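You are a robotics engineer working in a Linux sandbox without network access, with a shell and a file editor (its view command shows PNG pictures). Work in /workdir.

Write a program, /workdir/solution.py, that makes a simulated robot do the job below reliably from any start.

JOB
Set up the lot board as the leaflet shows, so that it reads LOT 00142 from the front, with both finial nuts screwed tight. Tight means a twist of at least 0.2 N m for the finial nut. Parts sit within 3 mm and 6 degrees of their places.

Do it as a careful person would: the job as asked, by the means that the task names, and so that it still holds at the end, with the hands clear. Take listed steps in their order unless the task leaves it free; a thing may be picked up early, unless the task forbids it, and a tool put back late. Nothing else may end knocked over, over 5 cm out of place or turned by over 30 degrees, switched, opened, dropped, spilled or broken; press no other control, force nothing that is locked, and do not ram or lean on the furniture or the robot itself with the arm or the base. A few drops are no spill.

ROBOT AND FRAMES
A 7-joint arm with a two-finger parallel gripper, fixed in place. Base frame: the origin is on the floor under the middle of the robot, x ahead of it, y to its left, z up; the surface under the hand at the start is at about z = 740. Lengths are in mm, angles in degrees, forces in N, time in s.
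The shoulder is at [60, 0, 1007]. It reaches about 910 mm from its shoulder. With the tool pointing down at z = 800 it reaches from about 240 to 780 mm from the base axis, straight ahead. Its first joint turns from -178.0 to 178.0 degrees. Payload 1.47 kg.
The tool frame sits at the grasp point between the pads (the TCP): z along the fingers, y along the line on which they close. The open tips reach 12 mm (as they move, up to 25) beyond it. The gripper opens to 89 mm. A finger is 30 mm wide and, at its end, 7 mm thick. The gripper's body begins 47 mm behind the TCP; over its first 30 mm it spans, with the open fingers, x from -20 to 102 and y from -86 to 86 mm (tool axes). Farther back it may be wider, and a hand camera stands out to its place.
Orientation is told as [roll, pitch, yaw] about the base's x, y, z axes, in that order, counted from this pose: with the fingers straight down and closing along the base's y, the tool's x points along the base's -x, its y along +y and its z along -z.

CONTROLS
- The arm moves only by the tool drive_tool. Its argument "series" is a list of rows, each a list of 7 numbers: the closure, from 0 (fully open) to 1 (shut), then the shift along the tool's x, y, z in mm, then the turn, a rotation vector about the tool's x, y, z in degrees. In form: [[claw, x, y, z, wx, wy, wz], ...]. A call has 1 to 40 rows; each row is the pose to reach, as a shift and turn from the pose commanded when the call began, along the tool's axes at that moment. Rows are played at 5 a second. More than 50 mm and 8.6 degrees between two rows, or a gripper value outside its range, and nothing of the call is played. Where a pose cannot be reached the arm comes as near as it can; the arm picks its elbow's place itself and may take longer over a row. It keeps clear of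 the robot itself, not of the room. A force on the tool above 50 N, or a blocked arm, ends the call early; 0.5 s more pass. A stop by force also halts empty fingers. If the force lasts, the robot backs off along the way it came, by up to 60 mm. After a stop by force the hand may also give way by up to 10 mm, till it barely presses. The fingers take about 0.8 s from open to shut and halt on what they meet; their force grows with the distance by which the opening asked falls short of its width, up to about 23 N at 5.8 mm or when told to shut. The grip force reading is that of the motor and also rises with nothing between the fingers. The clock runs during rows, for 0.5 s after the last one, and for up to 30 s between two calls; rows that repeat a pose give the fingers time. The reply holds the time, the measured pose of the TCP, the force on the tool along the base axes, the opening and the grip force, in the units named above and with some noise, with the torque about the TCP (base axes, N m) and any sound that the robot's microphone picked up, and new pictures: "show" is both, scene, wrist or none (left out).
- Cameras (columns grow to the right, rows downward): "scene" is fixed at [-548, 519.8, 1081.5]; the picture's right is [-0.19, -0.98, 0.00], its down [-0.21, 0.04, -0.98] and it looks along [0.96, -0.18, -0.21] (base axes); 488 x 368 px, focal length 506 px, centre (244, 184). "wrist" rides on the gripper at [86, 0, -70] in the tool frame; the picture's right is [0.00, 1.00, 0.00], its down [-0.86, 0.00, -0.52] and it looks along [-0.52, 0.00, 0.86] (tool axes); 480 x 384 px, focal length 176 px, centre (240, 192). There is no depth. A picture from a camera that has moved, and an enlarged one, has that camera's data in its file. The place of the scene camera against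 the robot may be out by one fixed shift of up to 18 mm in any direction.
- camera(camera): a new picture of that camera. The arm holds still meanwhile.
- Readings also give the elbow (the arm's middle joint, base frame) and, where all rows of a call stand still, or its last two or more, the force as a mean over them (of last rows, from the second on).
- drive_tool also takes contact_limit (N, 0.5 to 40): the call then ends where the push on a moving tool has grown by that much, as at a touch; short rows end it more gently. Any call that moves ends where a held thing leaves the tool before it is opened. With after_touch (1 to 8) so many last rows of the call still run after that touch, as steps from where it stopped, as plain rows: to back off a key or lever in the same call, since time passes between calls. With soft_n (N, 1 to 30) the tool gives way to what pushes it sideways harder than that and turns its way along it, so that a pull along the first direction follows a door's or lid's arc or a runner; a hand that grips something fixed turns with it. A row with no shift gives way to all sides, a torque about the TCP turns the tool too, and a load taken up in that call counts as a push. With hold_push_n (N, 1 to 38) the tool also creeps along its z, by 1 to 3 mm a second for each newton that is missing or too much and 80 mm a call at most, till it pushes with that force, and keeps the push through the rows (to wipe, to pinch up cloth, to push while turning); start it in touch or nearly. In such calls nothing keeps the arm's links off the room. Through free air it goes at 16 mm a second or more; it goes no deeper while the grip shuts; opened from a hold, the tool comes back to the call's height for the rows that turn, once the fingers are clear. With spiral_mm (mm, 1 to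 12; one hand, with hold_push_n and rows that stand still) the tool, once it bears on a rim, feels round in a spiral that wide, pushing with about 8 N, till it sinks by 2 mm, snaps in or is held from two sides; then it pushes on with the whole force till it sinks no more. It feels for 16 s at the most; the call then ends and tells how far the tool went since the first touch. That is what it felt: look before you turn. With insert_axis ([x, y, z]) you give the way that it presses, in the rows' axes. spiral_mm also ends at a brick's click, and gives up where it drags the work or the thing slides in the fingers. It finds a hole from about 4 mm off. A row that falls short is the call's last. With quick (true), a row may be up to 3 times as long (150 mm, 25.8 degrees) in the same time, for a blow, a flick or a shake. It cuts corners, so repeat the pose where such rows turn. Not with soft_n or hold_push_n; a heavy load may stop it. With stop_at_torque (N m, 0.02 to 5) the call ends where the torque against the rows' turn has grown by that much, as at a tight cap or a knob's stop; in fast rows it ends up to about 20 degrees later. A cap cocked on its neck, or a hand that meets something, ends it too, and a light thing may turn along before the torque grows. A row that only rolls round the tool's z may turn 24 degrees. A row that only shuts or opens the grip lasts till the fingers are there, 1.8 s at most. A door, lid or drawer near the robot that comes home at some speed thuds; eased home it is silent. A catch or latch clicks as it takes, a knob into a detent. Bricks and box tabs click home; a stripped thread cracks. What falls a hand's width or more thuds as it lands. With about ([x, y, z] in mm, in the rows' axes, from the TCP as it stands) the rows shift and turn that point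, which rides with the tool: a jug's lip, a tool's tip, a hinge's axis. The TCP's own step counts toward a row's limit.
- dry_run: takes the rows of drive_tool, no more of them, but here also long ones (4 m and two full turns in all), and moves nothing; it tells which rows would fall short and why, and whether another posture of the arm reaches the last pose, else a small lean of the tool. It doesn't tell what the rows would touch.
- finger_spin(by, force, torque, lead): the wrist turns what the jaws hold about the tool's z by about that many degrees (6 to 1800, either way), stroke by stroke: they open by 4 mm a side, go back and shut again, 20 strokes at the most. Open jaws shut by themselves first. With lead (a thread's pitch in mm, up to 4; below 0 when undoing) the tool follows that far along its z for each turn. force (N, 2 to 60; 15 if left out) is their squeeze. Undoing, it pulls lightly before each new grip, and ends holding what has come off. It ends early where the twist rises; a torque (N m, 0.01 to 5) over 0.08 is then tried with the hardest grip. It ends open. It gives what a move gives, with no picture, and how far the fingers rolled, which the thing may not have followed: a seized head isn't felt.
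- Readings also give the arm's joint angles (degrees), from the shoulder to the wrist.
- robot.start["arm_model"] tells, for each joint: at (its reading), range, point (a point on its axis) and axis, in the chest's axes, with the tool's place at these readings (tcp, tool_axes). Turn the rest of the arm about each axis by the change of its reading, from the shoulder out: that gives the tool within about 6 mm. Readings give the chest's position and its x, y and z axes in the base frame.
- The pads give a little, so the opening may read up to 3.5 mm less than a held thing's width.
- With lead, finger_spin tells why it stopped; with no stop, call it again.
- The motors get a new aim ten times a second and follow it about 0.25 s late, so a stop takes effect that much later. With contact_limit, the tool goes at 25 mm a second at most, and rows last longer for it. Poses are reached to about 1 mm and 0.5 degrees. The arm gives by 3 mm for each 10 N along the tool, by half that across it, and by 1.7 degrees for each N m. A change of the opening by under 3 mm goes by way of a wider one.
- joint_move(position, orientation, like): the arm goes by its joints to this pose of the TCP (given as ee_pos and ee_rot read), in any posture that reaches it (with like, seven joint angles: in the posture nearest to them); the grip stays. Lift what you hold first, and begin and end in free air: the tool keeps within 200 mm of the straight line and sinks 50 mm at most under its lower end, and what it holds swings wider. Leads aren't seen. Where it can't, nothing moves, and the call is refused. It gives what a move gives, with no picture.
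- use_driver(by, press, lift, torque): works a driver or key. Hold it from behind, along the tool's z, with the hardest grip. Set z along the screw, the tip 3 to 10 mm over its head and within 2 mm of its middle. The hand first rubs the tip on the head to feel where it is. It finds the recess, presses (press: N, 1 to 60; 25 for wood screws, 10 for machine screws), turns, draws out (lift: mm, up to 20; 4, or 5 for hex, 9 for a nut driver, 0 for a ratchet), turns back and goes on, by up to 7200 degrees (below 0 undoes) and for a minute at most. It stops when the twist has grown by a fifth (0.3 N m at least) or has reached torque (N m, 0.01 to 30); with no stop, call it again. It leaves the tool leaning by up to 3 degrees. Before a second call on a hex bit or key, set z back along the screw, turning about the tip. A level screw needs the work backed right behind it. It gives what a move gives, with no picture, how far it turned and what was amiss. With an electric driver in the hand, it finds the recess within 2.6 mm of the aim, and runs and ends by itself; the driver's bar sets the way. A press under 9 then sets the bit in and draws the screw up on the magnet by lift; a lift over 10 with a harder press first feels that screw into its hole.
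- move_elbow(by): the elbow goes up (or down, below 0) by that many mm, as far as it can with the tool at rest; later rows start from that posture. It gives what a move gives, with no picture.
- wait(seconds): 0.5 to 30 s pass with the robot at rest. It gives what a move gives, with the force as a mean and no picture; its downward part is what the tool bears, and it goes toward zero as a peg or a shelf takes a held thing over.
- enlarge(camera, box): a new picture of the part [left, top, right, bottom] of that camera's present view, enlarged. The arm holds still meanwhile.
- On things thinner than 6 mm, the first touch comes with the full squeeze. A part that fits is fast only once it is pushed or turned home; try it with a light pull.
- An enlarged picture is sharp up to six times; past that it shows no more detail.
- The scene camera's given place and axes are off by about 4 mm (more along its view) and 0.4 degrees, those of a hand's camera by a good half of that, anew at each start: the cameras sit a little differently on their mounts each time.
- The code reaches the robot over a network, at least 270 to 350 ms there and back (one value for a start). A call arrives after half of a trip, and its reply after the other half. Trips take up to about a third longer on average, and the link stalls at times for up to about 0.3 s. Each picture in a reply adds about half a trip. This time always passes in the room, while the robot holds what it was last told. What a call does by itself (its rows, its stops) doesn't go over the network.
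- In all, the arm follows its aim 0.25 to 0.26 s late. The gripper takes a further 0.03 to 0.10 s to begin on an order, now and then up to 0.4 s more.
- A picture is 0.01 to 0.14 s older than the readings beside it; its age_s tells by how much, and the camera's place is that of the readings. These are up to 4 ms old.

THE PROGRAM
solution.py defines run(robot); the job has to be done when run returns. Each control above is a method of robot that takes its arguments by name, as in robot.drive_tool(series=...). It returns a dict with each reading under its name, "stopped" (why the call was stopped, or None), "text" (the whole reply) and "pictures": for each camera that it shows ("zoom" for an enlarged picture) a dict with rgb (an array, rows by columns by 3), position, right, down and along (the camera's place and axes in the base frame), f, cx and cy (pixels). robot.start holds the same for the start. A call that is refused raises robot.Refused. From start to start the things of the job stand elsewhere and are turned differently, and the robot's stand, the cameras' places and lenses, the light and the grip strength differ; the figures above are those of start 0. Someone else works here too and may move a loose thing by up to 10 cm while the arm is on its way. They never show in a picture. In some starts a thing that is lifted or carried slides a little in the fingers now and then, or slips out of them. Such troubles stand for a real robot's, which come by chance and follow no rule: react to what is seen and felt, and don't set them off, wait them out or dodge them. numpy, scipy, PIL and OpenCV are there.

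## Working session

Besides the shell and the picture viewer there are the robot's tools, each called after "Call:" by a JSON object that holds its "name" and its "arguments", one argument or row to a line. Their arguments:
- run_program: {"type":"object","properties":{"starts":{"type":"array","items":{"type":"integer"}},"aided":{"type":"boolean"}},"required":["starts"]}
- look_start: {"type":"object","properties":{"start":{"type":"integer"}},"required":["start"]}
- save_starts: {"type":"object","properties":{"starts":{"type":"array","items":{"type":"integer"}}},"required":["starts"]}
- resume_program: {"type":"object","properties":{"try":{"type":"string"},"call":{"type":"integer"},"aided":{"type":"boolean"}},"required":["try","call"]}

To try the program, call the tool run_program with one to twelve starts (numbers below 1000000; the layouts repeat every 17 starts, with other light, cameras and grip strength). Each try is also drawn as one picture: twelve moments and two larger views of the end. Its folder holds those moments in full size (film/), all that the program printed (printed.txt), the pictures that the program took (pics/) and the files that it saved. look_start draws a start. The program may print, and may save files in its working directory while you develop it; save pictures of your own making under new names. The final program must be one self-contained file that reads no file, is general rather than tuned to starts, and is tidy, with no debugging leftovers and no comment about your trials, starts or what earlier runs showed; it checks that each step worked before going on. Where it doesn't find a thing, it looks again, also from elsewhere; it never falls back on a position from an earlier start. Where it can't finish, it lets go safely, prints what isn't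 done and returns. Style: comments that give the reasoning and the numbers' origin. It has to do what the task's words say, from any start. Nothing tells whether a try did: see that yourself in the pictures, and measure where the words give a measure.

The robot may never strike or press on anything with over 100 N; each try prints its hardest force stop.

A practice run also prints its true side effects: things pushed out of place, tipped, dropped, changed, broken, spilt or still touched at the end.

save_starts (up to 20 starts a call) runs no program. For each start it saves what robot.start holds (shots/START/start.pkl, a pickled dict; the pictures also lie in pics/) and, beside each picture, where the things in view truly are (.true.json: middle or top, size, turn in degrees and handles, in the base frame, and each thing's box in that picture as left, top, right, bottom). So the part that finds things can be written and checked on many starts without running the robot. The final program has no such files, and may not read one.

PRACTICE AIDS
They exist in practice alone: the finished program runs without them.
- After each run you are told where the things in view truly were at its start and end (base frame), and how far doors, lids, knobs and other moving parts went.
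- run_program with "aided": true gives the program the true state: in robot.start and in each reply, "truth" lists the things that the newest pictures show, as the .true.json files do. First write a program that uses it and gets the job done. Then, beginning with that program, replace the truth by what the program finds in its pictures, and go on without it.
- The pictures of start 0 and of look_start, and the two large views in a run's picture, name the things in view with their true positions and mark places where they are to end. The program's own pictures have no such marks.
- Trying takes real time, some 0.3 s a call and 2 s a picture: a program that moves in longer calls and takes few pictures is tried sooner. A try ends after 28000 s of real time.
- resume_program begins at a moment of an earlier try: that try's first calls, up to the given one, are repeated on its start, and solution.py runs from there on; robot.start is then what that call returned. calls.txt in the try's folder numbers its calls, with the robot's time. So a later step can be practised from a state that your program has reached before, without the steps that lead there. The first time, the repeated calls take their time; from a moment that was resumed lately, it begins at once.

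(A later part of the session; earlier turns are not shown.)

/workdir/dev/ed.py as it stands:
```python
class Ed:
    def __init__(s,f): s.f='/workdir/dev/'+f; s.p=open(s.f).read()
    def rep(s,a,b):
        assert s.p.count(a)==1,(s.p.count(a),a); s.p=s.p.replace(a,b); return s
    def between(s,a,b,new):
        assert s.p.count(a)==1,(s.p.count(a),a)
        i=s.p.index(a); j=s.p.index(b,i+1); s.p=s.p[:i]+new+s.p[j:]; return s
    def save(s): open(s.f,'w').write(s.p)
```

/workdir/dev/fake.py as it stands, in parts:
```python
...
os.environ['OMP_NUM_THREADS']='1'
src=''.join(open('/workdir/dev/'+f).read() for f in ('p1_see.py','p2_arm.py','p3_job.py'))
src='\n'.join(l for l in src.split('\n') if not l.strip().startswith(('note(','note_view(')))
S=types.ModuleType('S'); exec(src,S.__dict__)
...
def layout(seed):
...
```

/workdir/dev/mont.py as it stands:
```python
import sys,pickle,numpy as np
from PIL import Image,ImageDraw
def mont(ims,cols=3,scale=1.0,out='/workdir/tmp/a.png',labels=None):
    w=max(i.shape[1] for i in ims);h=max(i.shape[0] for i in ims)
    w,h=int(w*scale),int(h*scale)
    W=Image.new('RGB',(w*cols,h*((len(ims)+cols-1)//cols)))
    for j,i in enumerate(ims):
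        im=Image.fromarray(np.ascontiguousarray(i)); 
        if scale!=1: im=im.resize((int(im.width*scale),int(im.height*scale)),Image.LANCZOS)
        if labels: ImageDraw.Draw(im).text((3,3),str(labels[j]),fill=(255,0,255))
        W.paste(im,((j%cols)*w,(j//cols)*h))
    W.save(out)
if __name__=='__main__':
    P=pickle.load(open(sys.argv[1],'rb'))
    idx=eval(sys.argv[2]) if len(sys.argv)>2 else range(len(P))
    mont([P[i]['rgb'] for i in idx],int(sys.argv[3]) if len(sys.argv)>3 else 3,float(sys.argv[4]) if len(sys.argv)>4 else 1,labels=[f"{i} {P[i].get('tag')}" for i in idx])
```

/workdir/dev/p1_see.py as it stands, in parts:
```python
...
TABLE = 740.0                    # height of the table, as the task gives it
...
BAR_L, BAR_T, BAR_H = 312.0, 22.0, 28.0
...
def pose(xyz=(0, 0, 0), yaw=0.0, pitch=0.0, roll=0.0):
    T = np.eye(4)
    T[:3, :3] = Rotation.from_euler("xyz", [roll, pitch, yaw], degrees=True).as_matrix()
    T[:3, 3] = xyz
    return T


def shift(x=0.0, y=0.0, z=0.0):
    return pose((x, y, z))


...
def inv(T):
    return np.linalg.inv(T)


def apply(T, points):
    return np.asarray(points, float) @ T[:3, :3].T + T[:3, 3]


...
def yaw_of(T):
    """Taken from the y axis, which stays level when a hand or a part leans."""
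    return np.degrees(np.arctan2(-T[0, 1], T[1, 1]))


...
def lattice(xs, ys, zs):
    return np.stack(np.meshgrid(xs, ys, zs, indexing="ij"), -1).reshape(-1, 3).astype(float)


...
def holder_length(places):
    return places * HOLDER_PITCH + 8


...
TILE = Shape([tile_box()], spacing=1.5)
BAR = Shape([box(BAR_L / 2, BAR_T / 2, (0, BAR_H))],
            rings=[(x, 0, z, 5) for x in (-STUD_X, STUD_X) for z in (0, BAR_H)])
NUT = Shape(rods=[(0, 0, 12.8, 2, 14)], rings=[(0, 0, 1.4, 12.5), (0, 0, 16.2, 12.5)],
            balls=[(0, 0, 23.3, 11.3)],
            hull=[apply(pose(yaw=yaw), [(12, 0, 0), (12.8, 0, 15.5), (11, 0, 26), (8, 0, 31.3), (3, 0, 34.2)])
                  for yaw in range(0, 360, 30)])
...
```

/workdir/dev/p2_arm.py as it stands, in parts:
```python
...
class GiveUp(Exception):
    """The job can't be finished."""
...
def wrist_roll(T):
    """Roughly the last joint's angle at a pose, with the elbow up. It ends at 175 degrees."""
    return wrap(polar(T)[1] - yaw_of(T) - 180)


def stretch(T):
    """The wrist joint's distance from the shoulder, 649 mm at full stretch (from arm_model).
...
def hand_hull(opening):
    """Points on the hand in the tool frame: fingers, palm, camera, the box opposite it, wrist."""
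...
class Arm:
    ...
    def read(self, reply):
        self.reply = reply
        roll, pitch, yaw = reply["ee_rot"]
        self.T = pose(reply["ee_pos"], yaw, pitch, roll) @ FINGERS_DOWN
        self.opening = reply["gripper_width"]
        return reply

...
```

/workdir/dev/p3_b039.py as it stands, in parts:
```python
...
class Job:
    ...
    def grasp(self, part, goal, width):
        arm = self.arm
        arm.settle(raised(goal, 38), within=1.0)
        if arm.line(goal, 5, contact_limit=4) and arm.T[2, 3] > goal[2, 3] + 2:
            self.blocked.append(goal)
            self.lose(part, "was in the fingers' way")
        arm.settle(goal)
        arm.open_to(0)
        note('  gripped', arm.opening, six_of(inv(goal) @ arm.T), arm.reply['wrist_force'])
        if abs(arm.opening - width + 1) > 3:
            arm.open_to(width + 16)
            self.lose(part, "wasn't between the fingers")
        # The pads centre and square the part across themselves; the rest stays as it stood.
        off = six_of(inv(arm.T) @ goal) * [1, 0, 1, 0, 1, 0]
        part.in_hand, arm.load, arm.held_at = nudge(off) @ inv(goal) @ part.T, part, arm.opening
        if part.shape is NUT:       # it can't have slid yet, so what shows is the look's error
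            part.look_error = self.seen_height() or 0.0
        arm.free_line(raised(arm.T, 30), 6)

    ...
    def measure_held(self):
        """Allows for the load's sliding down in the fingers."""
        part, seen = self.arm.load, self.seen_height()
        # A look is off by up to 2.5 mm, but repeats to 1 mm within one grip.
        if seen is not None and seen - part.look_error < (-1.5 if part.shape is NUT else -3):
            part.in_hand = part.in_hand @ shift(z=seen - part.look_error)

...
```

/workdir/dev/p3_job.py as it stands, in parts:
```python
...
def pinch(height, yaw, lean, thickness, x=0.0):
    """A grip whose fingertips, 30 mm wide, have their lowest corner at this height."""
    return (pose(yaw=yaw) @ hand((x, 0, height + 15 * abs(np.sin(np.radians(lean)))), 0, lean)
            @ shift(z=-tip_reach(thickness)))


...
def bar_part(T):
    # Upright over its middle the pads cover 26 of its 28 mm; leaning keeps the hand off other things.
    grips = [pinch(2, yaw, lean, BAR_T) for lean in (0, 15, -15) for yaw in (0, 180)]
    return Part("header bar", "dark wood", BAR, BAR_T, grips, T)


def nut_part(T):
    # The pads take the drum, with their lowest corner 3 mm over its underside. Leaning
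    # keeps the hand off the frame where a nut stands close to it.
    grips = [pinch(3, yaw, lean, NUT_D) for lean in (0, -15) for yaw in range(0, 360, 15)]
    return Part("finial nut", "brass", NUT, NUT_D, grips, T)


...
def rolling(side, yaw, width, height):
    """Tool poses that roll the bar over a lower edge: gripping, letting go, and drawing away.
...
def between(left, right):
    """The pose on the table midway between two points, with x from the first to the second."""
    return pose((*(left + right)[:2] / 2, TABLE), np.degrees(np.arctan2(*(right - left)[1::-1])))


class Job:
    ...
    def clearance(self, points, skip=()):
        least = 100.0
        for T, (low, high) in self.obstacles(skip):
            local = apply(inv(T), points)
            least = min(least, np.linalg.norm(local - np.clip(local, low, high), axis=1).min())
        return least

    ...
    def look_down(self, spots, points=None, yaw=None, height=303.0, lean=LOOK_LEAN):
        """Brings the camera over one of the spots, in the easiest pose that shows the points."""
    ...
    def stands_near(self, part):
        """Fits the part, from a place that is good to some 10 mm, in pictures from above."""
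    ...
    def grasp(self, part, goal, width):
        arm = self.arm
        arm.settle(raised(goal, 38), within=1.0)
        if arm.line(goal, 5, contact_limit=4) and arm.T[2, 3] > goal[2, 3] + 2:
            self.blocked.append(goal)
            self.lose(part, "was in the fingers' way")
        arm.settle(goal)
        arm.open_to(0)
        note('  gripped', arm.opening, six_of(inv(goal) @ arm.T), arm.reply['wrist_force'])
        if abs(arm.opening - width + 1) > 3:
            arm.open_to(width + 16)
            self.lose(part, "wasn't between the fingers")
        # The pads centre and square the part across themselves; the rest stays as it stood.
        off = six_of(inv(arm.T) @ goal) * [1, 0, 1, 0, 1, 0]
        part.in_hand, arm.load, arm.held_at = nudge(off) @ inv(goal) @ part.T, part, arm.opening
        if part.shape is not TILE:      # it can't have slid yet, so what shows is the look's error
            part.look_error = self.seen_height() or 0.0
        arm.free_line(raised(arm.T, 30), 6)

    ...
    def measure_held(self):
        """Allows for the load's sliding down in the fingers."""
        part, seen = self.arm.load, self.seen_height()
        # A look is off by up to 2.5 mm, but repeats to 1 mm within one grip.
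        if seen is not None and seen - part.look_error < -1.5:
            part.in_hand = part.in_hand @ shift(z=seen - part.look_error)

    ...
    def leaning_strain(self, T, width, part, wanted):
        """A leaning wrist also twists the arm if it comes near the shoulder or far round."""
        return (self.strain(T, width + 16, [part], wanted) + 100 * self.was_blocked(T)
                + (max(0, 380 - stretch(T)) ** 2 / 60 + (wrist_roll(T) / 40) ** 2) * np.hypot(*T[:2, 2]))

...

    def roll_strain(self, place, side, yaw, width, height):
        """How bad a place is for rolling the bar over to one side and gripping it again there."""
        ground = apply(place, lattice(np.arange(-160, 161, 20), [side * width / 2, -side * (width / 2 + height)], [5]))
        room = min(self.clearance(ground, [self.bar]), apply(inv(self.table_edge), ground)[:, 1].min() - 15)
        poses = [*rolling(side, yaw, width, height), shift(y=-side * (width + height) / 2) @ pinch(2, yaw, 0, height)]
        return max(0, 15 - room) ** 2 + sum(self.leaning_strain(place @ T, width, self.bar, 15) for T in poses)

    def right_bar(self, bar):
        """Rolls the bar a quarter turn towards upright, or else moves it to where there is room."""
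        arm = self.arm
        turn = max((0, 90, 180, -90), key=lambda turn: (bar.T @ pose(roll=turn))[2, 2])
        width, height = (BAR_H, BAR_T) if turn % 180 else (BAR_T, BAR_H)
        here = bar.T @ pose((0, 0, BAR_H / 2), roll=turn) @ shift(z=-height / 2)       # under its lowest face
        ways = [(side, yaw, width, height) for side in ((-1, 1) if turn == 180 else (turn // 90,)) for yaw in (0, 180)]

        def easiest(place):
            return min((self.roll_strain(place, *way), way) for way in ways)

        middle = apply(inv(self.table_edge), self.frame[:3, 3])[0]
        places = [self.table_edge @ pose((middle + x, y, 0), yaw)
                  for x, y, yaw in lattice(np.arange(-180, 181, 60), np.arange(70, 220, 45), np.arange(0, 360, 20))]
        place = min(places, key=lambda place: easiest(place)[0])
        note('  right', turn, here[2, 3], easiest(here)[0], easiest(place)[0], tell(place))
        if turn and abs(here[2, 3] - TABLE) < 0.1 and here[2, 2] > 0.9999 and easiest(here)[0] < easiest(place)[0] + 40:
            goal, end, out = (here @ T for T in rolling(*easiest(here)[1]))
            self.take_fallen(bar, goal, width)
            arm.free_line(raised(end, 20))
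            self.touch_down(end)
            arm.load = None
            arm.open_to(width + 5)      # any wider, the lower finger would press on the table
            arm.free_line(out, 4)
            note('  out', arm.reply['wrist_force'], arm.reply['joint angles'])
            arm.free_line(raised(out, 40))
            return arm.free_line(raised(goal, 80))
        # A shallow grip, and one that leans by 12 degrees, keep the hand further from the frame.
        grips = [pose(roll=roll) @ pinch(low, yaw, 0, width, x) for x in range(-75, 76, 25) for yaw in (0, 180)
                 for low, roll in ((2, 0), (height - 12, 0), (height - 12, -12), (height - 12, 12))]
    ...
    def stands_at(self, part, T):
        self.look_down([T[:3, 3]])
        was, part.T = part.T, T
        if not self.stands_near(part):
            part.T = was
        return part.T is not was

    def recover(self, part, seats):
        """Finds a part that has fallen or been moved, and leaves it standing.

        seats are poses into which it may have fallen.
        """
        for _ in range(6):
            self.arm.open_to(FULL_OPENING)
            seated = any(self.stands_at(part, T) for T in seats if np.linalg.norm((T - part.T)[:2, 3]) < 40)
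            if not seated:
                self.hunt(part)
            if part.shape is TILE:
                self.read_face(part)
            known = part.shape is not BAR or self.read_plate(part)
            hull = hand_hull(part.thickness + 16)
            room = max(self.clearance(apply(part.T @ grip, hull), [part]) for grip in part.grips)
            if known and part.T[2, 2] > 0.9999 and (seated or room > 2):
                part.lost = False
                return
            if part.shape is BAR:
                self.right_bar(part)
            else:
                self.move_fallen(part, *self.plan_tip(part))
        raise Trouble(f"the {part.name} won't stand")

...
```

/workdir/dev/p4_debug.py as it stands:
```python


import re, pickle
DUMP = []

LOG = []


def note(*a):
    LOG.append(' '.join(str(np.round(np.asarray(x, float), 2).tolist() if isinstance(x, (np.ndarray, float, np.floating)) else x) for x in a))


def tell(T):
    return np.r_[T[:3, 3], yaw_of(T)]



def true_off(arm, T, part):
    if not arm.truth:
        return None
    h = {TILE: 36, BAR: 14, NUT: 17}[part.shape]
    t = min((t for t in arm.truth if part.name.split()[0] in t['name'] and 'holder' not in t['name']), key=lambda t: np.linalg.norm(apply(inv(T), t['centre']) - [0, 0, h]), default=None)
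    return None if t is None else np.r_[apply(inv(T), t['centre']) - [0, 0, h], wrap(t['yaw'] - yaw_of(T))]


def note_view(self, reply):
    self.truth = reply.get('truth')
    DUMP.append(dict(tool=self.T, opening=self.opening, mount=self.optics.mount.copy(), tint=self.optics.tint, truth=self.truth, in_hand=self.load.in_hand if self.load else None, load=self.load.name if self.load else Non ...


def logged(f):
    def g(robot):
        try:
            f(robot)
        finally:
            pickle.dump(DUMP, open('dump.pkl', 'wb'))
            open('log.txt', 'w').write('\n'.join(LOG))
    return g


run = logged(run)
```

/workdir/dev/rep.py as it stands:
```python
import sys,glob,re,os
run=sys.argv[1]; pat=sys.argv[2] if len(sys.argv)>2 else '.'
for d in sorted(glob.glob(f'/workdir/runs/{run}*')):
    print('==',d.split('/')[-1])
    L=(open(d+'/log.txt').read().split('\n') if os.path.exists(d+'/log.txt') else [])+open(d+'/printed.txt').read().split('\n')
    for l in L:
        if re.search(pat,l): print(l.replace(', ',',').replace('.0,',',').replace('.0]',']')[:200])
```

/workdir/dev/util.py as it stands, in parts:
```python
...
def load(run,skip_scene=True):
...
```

```bash
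cd /workdir; python3 dev/rep.py 041_start74 'right|move|loose|letters|joints|out|TROUBLE|STOP|FORCED|HELD|gripped|held|SHORT' | cut -c1-190 | head -36;  python3 dev/rep.py 041_start75 'right|move|loose|letters|out|TROUBLE|STOP|FORCED|HELD|held|SHORT' | cut -c1-190 | head -70
```

```text
== 041_start74
  gripped 22.1 [-0.15,-0.22,-0.1,0.1,-0.2,-0.1] [-0.4,0.6,1.1]
  held header bar -1.76 0.89 far -1.75 0.89 22.1 true [-0.3,-0.44,0,-0.4]
HELD 121.1
  held header bar -0.3 1.0 far -0.3 1.0 22.1 true [-0.02,0.5,-0.1,-0.5]
FORCED header bar 1 10 [275.5,-288.4,865.93,-97.65] 127.5
  loose bar [255.65,-285.02,752.43] [0,1,-0.02] [4.88,-2.36,0.98,91.02,0.89,1.66] [0.32,0.25,0.28,0.65,0.51,0.42] 0.96
  letters [0,0,0] [0,0,0]
  letters [0,0,0] [0,0,0]
  right -90 740.0 5155.14 158.43 [298,-306.41,740,-90]
  move [0,0,26.5] 73.22
  gripped 28.5 [-0.32,-0.31,0.5,0,-0.1,0.08] [0.4,0.9,-0.3]
  held header bar -0.4 1.0 far -4.0 0.0 28.5 true [-0.06,-0,-0.33,90.1]
  joints [-16.2,-4.8,-40.4,154.2,-6.4,29.6,-133.8] true [-0.25,-29.9,-0.21,90.1]
  joints [-41.9,8.7,-9.8,146,3,25.7,35.7] [0.09,0.4,0.4,-0.3,-0.1,-0] 28.5 [1.1,-0.7,0.4]
  loose bar [297.53,-307.48,750.94] [0,1,0.01] [3.03,5.33,-11.11,89.58,-0.88,0.95] [0.2,0.25,0.77,0.3,0.24,0.28] 0.63
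  letters [0,0,0] [0,0,0]
  letters [0,0,0] [0,0,0]
  right -90 740.0 602.47 158.43 [298,-306.41,740,-90]
  move [0,0,26.5] 37.57
  gripped 28.0 [-0.38,0.13,0,-0.1,0.1,0.21] [-0.3,-0.3,1.5]
  held header bar -0.13 1.0 far -4.0 0.0 28.0 true [0.48,-0,-0.37,-179.8]
  joints [-38.2,3.2,-13.9,145.7,1.3,31.2,37.2] true [0.48,-30.7,-0.22,-179.8]
  joints [-17,10.3,-33.5,145.8,13.2,26.3,-151.9] [-0.29,0.2,0.1,-0.1,0.1,0] 28.0 [-1.2,0.8,1.1]
  loose bar [297.53,-306.85,751.37] [-0,1,0.02] [-4.15,-5.41,0.42,88.94,0.51,-0.26] [0.24,0.3,0.26,0.71,0.7,0.24] 0.97
  letters [0,0,0] [0,0,0]
  letters [0,0,0] [0,0,0]
  right -90 740.0 617.99 158.43 [298,-306.41,740,-90]
  move [0,0,26.5] 37.52
  gripped 28.1 [0.66,0.27,-0.1,0,0.2,0.03] [-0.2,0.1,2.5]
  held header bar -0.87 1.0 far -0.87 1.0 28.1 true [0.86,-0,0.2,-89.8]
  joints [-13.7,4,-38.2,145.7,5.1,31.4,-145.9] true [1.06,-30.2,0.62,-179.9]
  joints [-37.1,8.6,-14.3,146.2,4.3,25.6,35] [-0.31,0.4,0.1,-0.2,0.1,0.1] 28.1 [-0.5,1,1.3]
  loose bar [298.02,-304.68,752.2] [-0.01,1,-0.02] [0.26,5.49,-4.44,91.3,-1.07,1.56] [0.31,0.35,0.52,0.53,0.24,0.28] 0.66
  letters [0,0,0] [0,0,0]
  letters [0,0,0] [0,0,0]
== 041_start75
  held header bar -3.97 0.53 far -4.0 0.53 22.3 true [-0.14,-0.04,0,-0.1]
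HELD 131.2
  held header bar -0.19 1.0 far -0.18 1.0 22.3 true [0.23,-0.69,0,-0.1]
FORCED header bar 1 43 [197.37,393.64,863.8,132.95] 137.7
  loose bar [229.92,428.33,752.91] [0,-0.01,1] [-7.47,-0.58,-1.39,-0.33,1.08,-0.73] [0.72,0.44,0.46,0.45,0.57,0.28] 0.99
  letters [2.5,4.78,2.35] [-12.98,0.63,15.73]
  right 180 740.0 990.29 126.0 [148.56,340.75,740,135]
  move [0,0,26.5] 13.18
  held header bar 0.7 1.0 far 0.8 1.0 22.4 true [-0.31,-0.37,-0,179.8]
  loose bar [148.93,341.64,753.74] [0.01,0.01,1] [-6.03,1.13,3.12,0.37,0.45,-0.16] [0.7,0.28,0.46,0.45,0.48,0.67] 0.99
  letters [0,0,0] [0,0,0]
  letters [0,0,0] [0,0,0]
  letters [2.66,4.85,2.36] [-13.31,0.19,15.19]
  right 180 740.0 132.68 126.0 [148.56,340.75,740,135]
  held header bar 2.55 0.55 far 2.56 0.55 21.9 true [-0.5,-0.36,-0,-179.9]
  out [-3.4,-5.1,2.7] [48.5,52.5,18.2,80.9,3.5,100,-69]
  loose bar [164.79,358.1,750.77] [0,1,-0] [-1.67,4.36,-8.71,90.04,-1.19,0.78] [0.28,0.26,0.69,0.73,0.25,0.23] 0.89
  letters [2.28,4.69,2.33] [-13.41,0.15,15.15]
  right 90 740.0 157.11 104.26 [148.56,340.75,740,135]
  move [0,0,26.5] 82.13
  held header bar 0.53 1.0 far -4.0 0.0 27.8 true [-0.93,0,0.2,90.5]
  loose bar [148.57,339.85,750.53] [0,1,0.01] [2.1,4.54,-14.91,89.42,-3.74,5.49] [0.25,0.21,0.8,0.8,0.35,0.26] 0.98
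  letters [2.28,4.71,2.31] [-13.26,0.25,15.29]
  right 90 740.0 101.21 104.26 [148.56,340.75,740,135]
  held header bar 0.47 1.0 far -4.0 0.0 27.9 true [-0.91,-0,0.09,-179.85]
  out [-0.8,0.5,0.1] [44.6,53.4,23.2,81.6,0.6,100,-66.7]
  loose bar [166.49,357.46,753.82] [0.01,-0.01,1] [-3.47,0.97,-3.62,-0.39,-2.37,-1.11] [0.74,0.23,0.45,0.43,0.3,0.64] 0.95
  letters [2.28,4.67,2.29] [-14.25,0.71,14.23]
  held header bar -2.83 0.63 far -2.79 0.7 22.0 true [-0.17,0.35,0,0.3]
HELD 518.5
  held header bar -1.37 1.0 far -1.37 1.0 22.0 true [-0.17,-0.5,0,0.3]
FORCED header bar 11 44 [197.91,380.81,923.3,90.4] 525.6
  loose bar [181.75,369.91,753.87] [0,-0,1] [2.85,2.82,-0.17,-0.1,-1.72,-0.24] [0.64,0.32,0.47,0.46,0.46,0.62] 0.83
  letters [2.23,4.69,2.33] [-14.47,0.54,14.04]
  held header bar -6.0 0.58 far -5.99 0.58 22.0 true [0.41,0.05,-0,0.2]
HELD 607.1
  held header bar 0.48 1.0 far 0.47 1.0 22.0 true [-0.02,-0.74,0.4,0.2]
FORCED header bar 34 38 [332.26,439.41,923.8,-58.3] 618.8
  letters [0,0,0] [0,0,0]
  letters [0,0,0] [0,0,0]
  letters [11.45,0,1.48] [-14.34,0,20.16]
  letters [0,2.12,9.87] [0,6.04,12.86]
  right 0 838.0 259.28 0.19 [159.07,521.16,740,-105]
  move [0,8.42,39.61] 18.93
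TROUBLE the header bar wasn't between the fingers [346.6,442.5,877,-58.49] 664.6
  letters [0,0,0] [0,0,0]
  letters [0,0,0] [0,0,0]
  letters [0,0,0] [0,0,0]
  letters [0,0,0] [0,0,0]
  right 0 838.0 248.07 0.19 [159.07,521.16,740,-105]
  move [25,0,26.5] 7.68
TROUBLE the header bar wasn't between the fingers [342.2,426.2,864.9,-59.9] 703.3
  letters [0,0,0] [0,0,0]
  letters [0,0,0] [0,0,0]
  letters [0,0,0] [0,0,0]
  letters [0,0,0] [0,0,0]
  right 0 838.0 246.25 0.19 [159.07,521.16,740,-105]
  move [25,0,26.5] 7.96
TROUBLE the header bar wasn't between the fingers [342.9,424.8,865.2,-59.5] 745.0
```

```bash
cd /workdir
python3 dev/rep.py 041_start75 'measure|grip|FORCED|examine|patches' | tail -12 | cut -c1-200; cd dev; python3 - <<'E'
from util import *
P=load('041_start75'); n=[i for i,p in enumerate(P)]
import re
calls=open('/workdir/runs/041_start75/calls.txt').read().split('\n')
print([p['tag'] for p in P[-24:]])
mont([p['rgb'] for p in P[-24:-12]],4,.8,labels=[p['tag'] for p in P[-24:-12]])
E
```

```text
  patches [210,285,3832] [148,472,2808]
  examine header bar [181.75,369.91,753.87] [0,-0,1] true [0,-0.26,0.13,0.38]
  measure header bar [181.63,369.35,740,108.56] 0.7 0.84 [-0.49,0.3,-0.06] true [0.49,-0.56,-0,0.44]
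  grip header bar 26.5 -1.0 1.71 76.13 roll -36.79 116.7
  gripped 22.0 [0.38,-0.44,0,0.2,-0.1,0.06] [-1.1,-0.6,2]
FORCED header bar 34 38 [332.26,439.41,923.8,-58.3] 618.8
  measure header bar [339.4,436.99,838,-58.44] 0.49 0.57 [6.42,3.38,0.05] true [55.23,-192.83,-95,80.44]
  gripped 0.0 [0.93,0.71,0.48,0.1,-0.4,0.04] [-0.6,-0.2,0.2]
  measure header bar [329.99,447.75,838,-59.68] 0.55 0.56 [-7.67,0.98,-1.19] true [73.45,-188.9,-95,81.68]
  gripped 0.0 [0.23,-0.34,-0.4,-0,0.2,0.22] [-0.3,0.1,-0.9]
  measure header bar [329.8,447.44,838,-59.49] 0.52 0.64 [-7.51,0.65,-0.99] true [72.62,-188.82,-95,81.49]
  gripped 0.1 [-1.16,-0.21,-0.7,0.1,0.3,0.01] [-0.1,0.9,0.4]
['307_zoom', '309_zoom', '314_zoom', '319_zoom', '322_zoom', '327_zoom', '328_zoom', '330_zoom', '333_zoom', '335_zoom', '337_zoom', '353_zoom', '354_zoom', '356_zoom', '358_zoom', '360_zoom', '362_zoom', '375_zoom', '376_zoom', '378_zoom', '380_zoom', '382_zoom', '384_zoom', '399_zoom']
```

View /workdir/tmp/a.png

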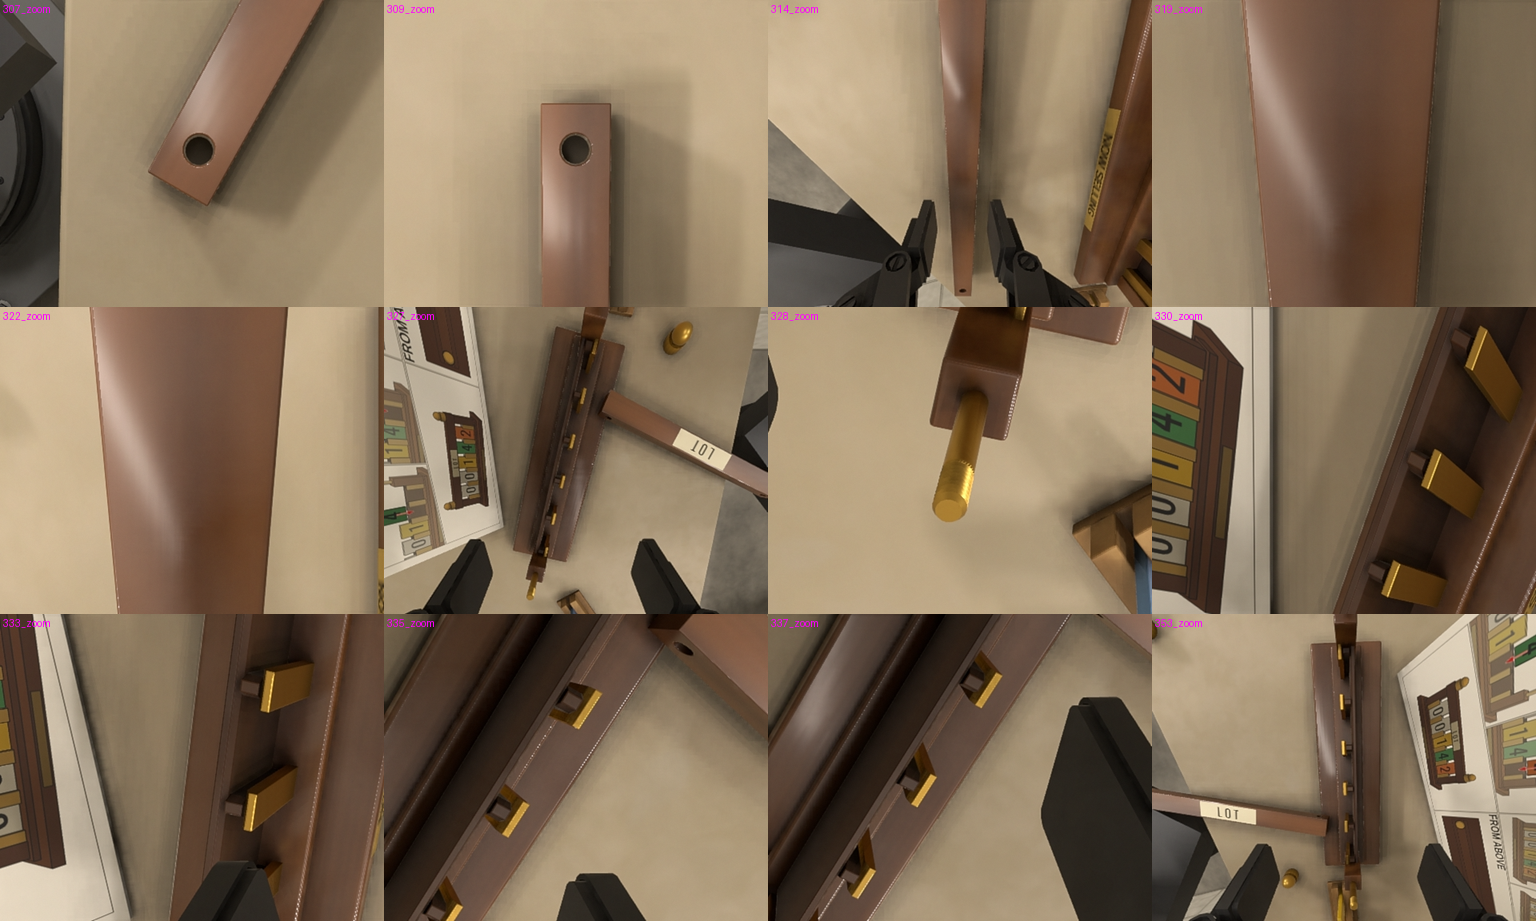

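```bash
cd /workdir/dev; python3 - <<'E'
from ed import Ed
e=Ed('p3_job.py')
e.rep('''        if part.shape is not TILE:      # it can't have slid yet''','''        if part.shape is NUT:       # it can't have slid yet''')
e.rep("seen - part.look_error < -1.5:","seen - part.look_error < (-1.5 if part.shape is NUT else -3):")
e.rep('''        self.look_down([T[:3, 3]])
        was, part.T = part.T, T
        if not self.stands_near(part):
            part.T = was
''','''        self.look_down([T[:3, 3]])
        was, part.T = part.T, T
        # From above, the frame's own edges and colour could pass for the bar's.
        if not (self.read_plate if part.shape is BAR else self.stands_near)(part):
            part.T = was
''')
e.between('''    def roll_strain(self''','''        note('  right', turn''','''    def roll_strain(self, place, side, yaw, width, height):
        """How bad a place is for rolling the bar over to one side and gripping it again there."""
        ground = apply(place, lattice(np.arange(-160, 161, 20), [side * width / 2, -side * (width / 2 + height)], [5]))
        poses = [place @ T for T in rolling(side, yaw, width, height)]
        poses.append(place @ shift(y=-side * (width + height) / 2) @ pinch(2, yaw, 0, height))
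        room = min(self.clearance(ground, [self.bar]), apply(inv(self.table_edge), ground)[:, 1].min() - 10)
        if room < 5 or any(self.clearance(apply(T, hand_hull(width + 16)), [self.bar]) < 8 for T in poses):
            return np.inf
        return max(0, 20 - room) ** 2 / 5 + max(self.leaning_strain(T, width, self.bar, 25) for T in poses)

    def bar_places(self):
        """Places along the table's near edge, out to the holders' ends, where the hand may lean over that edge."""
        ends = np.vstack([apply(inv(self.table_edge) @ T, lattice([-1, 1], [0], [0]) * holder_length(places) / 2)
                          for T, places, _ in self.holders])[:, 0]
        return [self.table_edge @ pose((x, y, 0), yaw + about) for about in (0, 180) for x, y, yaw in lattice(
            np.linspace(ends.min() + 130, ends.max() - 130, 13), np.arange(50, 201, 30), np.arange(-45, 46, 15))]

    def right_bar(self, bar, known):
        """Rolls the bar a quarter turn towards upright, or else moves it to where there is room.

        known tells whether its letters have been read; if not, either way round will do.
        """
        arm = self.arm
        turn = max((0, 90, 180, -90), key=lambda turn: (bar.T @ pose(roll=turn))[2, 2])
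        width, height = (BAR_H, BAR_T) if turn % 180 else (BAR_T, BAR_H)
        here = bar.T @ pose((0, 0, BAR_H / 2), roll=turn) @ shift(z=-height / 2)       # under its lowest face
        ways = [(side, yaw, width, height) for side in ((turn // 90,) if known and turn != 180 else (-1, 1))
                for yaw in (0, 180)]

        def easiest(place):
            return min((self.roll_strain(place, *way), way) for way in ways)

        place = min(self.bar_places(), key=lambda place: easiest(place)[0])
        if easiest(place)[0] == np.inf:
            raise GiveUp("there is no room to stand the header bar up")
''')
e.rep("        if turn and abs(here[2, 3] - TABLE) < 0.1 and here[2, 2] > 0.9999 and easiest(here)[0] < easiest(place)[0] + 40:",
"""        flat = abs(here[2, 3] - TABLE) < 0.1 and here[2, 2] > 0.9999
        if flat and ways[0][0] and easiest(here)[0] < easiest(place)[0] + 60:""")
e.rep("self.right_bar(part)","self.right_bar(part, known)")
e.save()
E
cat > t22.py <<'E'
import sys,time
from fake import *
for seed in range(int(sys.argv[1]),int(sys.argv[2])):
    L=layout(seed); j=S.Job.__new__(S.Job); j.frame,j.leaflet,j.walls,j.table_edge=L['F'],L['L'],[L['wall']],L['edge']
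    j.bar=S.bar_part(L['B']); j.nuts=[S.nut_part(T) for T in L['N']]; j.bar_on=False; j.blocked=[]; j.arm=types.SimpleNamespace(load=None)
    j.holders=[(L['H'][0],4,list(zip('9',(-28,)))),(L['H'][1],3,list(zip('7',(-56,))))]
    t=time.time()
    r=sorted((j.roll_strain(p,1,y,28,22),k,y) for k,p in enumerate(j.bar_places()) for y in (0,180))
    c,k,y=r[0]; p=j.bar_places()[k]; q=S.inv(L['edge'])@p; T=p@S.rolling(1,y,28,22)[2]
    print(seed,round(c),'n<100',sum(x[0]<100 for x in r),'at',q[:2,3].round(),round(S.yaw_of(q)),'stretch',round(S.stretch(T)),'roll',round(S.wrist_roll(T)),'room',round(j.clearance(S.apply(T,S.hand_hull(44)),[j.bar])),round(time.time()-t,1))
E
OMP_NUM_THREADS=1 python3 t22.py 0 24
```

```text
0 5 n<100 13 at [-174.  140.] -150 stretch 584 roll 84 room 27 2.4
1 56 n<100 1 at [285. 170.] 30 stretch 349 roll 20 room 53 1.7
2 37 n<100 1 at [-239.  140.] -30 stretch 363 roll -7 room 93 2.4
3 60 n<100 2 at [-266.   50.] 180 stretch 563 roll -47 room 16 1.8
4 0 n<100 8 at [392. 110.] 15 stretch 399 roll 8 room 100 3.6
5 161 n<100 0 at [245. 170.] 30 stretch 335 roll -165 room 25 2.0
6 2 n<100 46 at [-226.   50.] 180 stretch 512 roll -47 room 36 3.5
7 0 n<100 30 at [353. 140.] 30 stretch 482 roll 5 room 37 2.4
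8 43 n<100 7 at [-232.   50.] 180 stretch 551 roll -56 room 14 2.0
9 11 n<100 22 at [327.  80.] 180 stretch 528 roll -133 room 26 3.5
10 0 n<100 12 at [429. 110.] 15 stretch 437 roll 3 room 67 2.5
11 24 n<100 8 at [-266.   50.] 180 stretch 562 roll 133 room 22 2.2
12 0 n<100 17 at [393. 110.] 15 stretch 399 roll 12 room 53 2.3
13 0 n<100 45 at [431. 110.] 15 stretch 479 roll 9 room 65 3.2
14 0 n<100 58 at [380. 170.] 30 stretch 418 roll 3 room 60 3.6
15 0 n<100 32 at [-296.  170.] -45 stretch 461 roll 3 room 100 2.8
16 12 n<100 9 at [-205.  140.] 180 stretch 615 roll -59 room 30 2.3
17 14 n<100 6 at [438.  80.] 0 stretch 379 roll 14 room 100 3.1
18 1 n<100 17 at [266. 140.] 30 stretch 396 roll 9 room 24 2.2
19 0 n<100 39 at [-245.  170.] -30 stretch 389 roll -15 room 100 3.4
20 1 n<100 13 at [262. 140.] 30 stretch 388 roll 7 room 28 1.9
21 11 n<100 9 at [390. 110.] 15 stretch 355 roll 18 room 56 2.6
22 51 n<100 4 at [-254.  140.] -30 stretch 334 roll -7 room 100 1.7
23 3 n<100 9 at [-220.   50.] 180 stretch 531 roll -50 room 26 1.9
```

```bash
cd /workdir && wc -l dev/p*.py && cat dev/build.sh dev/final.sh dev/e7.py
```

```text
   765 dev/p1_b039.py
   816 dev/p1_see.py
   220 dev/p2_arm.py
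  1026 dev/p3_b039.py
  1130 dev/p3_job.py
   592 dev/p3_old.py
    41 dev/p4_debug.py
  4590 total
cd /workdir/dev; cat p1_see.py p2_arm.py p3_job.py p4_debug.py $1 > ../solution.py; python3 -m py_compile ../solution.py
cd /workdir/dev; cat p1_see.py p2_arm.py p3_job.py | grep -vE '^\s*note(_view)?\(' > ../solution.py; python3 -m py_compile ../solution.py


# practice harness: picks the bar and lets go of it, again and again
_rng = np.random.default_rng()
ROUNDS = 3


def drop(self, spot, n):
    arm, part = self.arm, self.arm.load
    goal = self.frame @ spot @ inv(part.in_hand)
    up = at_height(arm.T, self.safe_height(arm.T))
    arm.free_line(up)
    self.measure_held()
    path = arm.swing_path(at_height(goal, self.safe_height(goal)))
    k = 1 if n == 0 else max(1, int(_rng.uniform(0.15, 1.0) * len(path)))
    if k > 3:
        arm.follow(path[:k - 3])
    rest = [within_reach(T) for T in path[max(0, k - 3):k + 3]]
    if n == 0:
        arm.free_line(raised(arm.T, -60) @ pose(roll=_rng.choice([-25, 25])))
        rest = [arm.T] * 5
    wide = 1 - (arm.opening + 8) / FULL_OPENING
    rows = [[float(1 if i < 2 else wide), *map(float, six_of(inv(arm.T) @ T))] for i, T in enumerate(rest)]
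    arm.ask(self.robot.drive_tool, series=rows)
    arm.claw, arm.load = wide, None
    part.T, part.lost = arm.T @ part.in_hand, True
    note('FORCED', part.name, k, len(path), tell(part.T), arm.reply['time_s'])


def trial(robot):
    job = Job(robot)
    job.persist(job.survey)
    if robot.start['time_s'] > 100:
        job.filled = set(range(5))
    job.persist(job.calibrate)
    spot = shift(z=POST_TOP)
    try:
        for n in range(ROUNDS + 1):
            job.persist(job.fetch_bar, spot)
            note('HELD', job.arm.reply['time_s'])
            if n < ROUNDS and job.arm.load:
                drop(job, spot, n)
        job.persist(job.set_bar)
        print('all rounds done')
    except GiveUp as why:
        print('gave up in round', n, why)
    job.stand_clear()


run = logged(trial)


def persist(self, step, *args):
    for _ in range(3):
        try:
            if self.arm.load and self.arm.load.lost:
                self.put_back()
            return step(*args)
        except Trouble as why:
            note('TROUBLE', why, tell(self.arm.T), self.arm.reply['time_s'])
    raise GiveUp("three times")


Job.persist = persist
```

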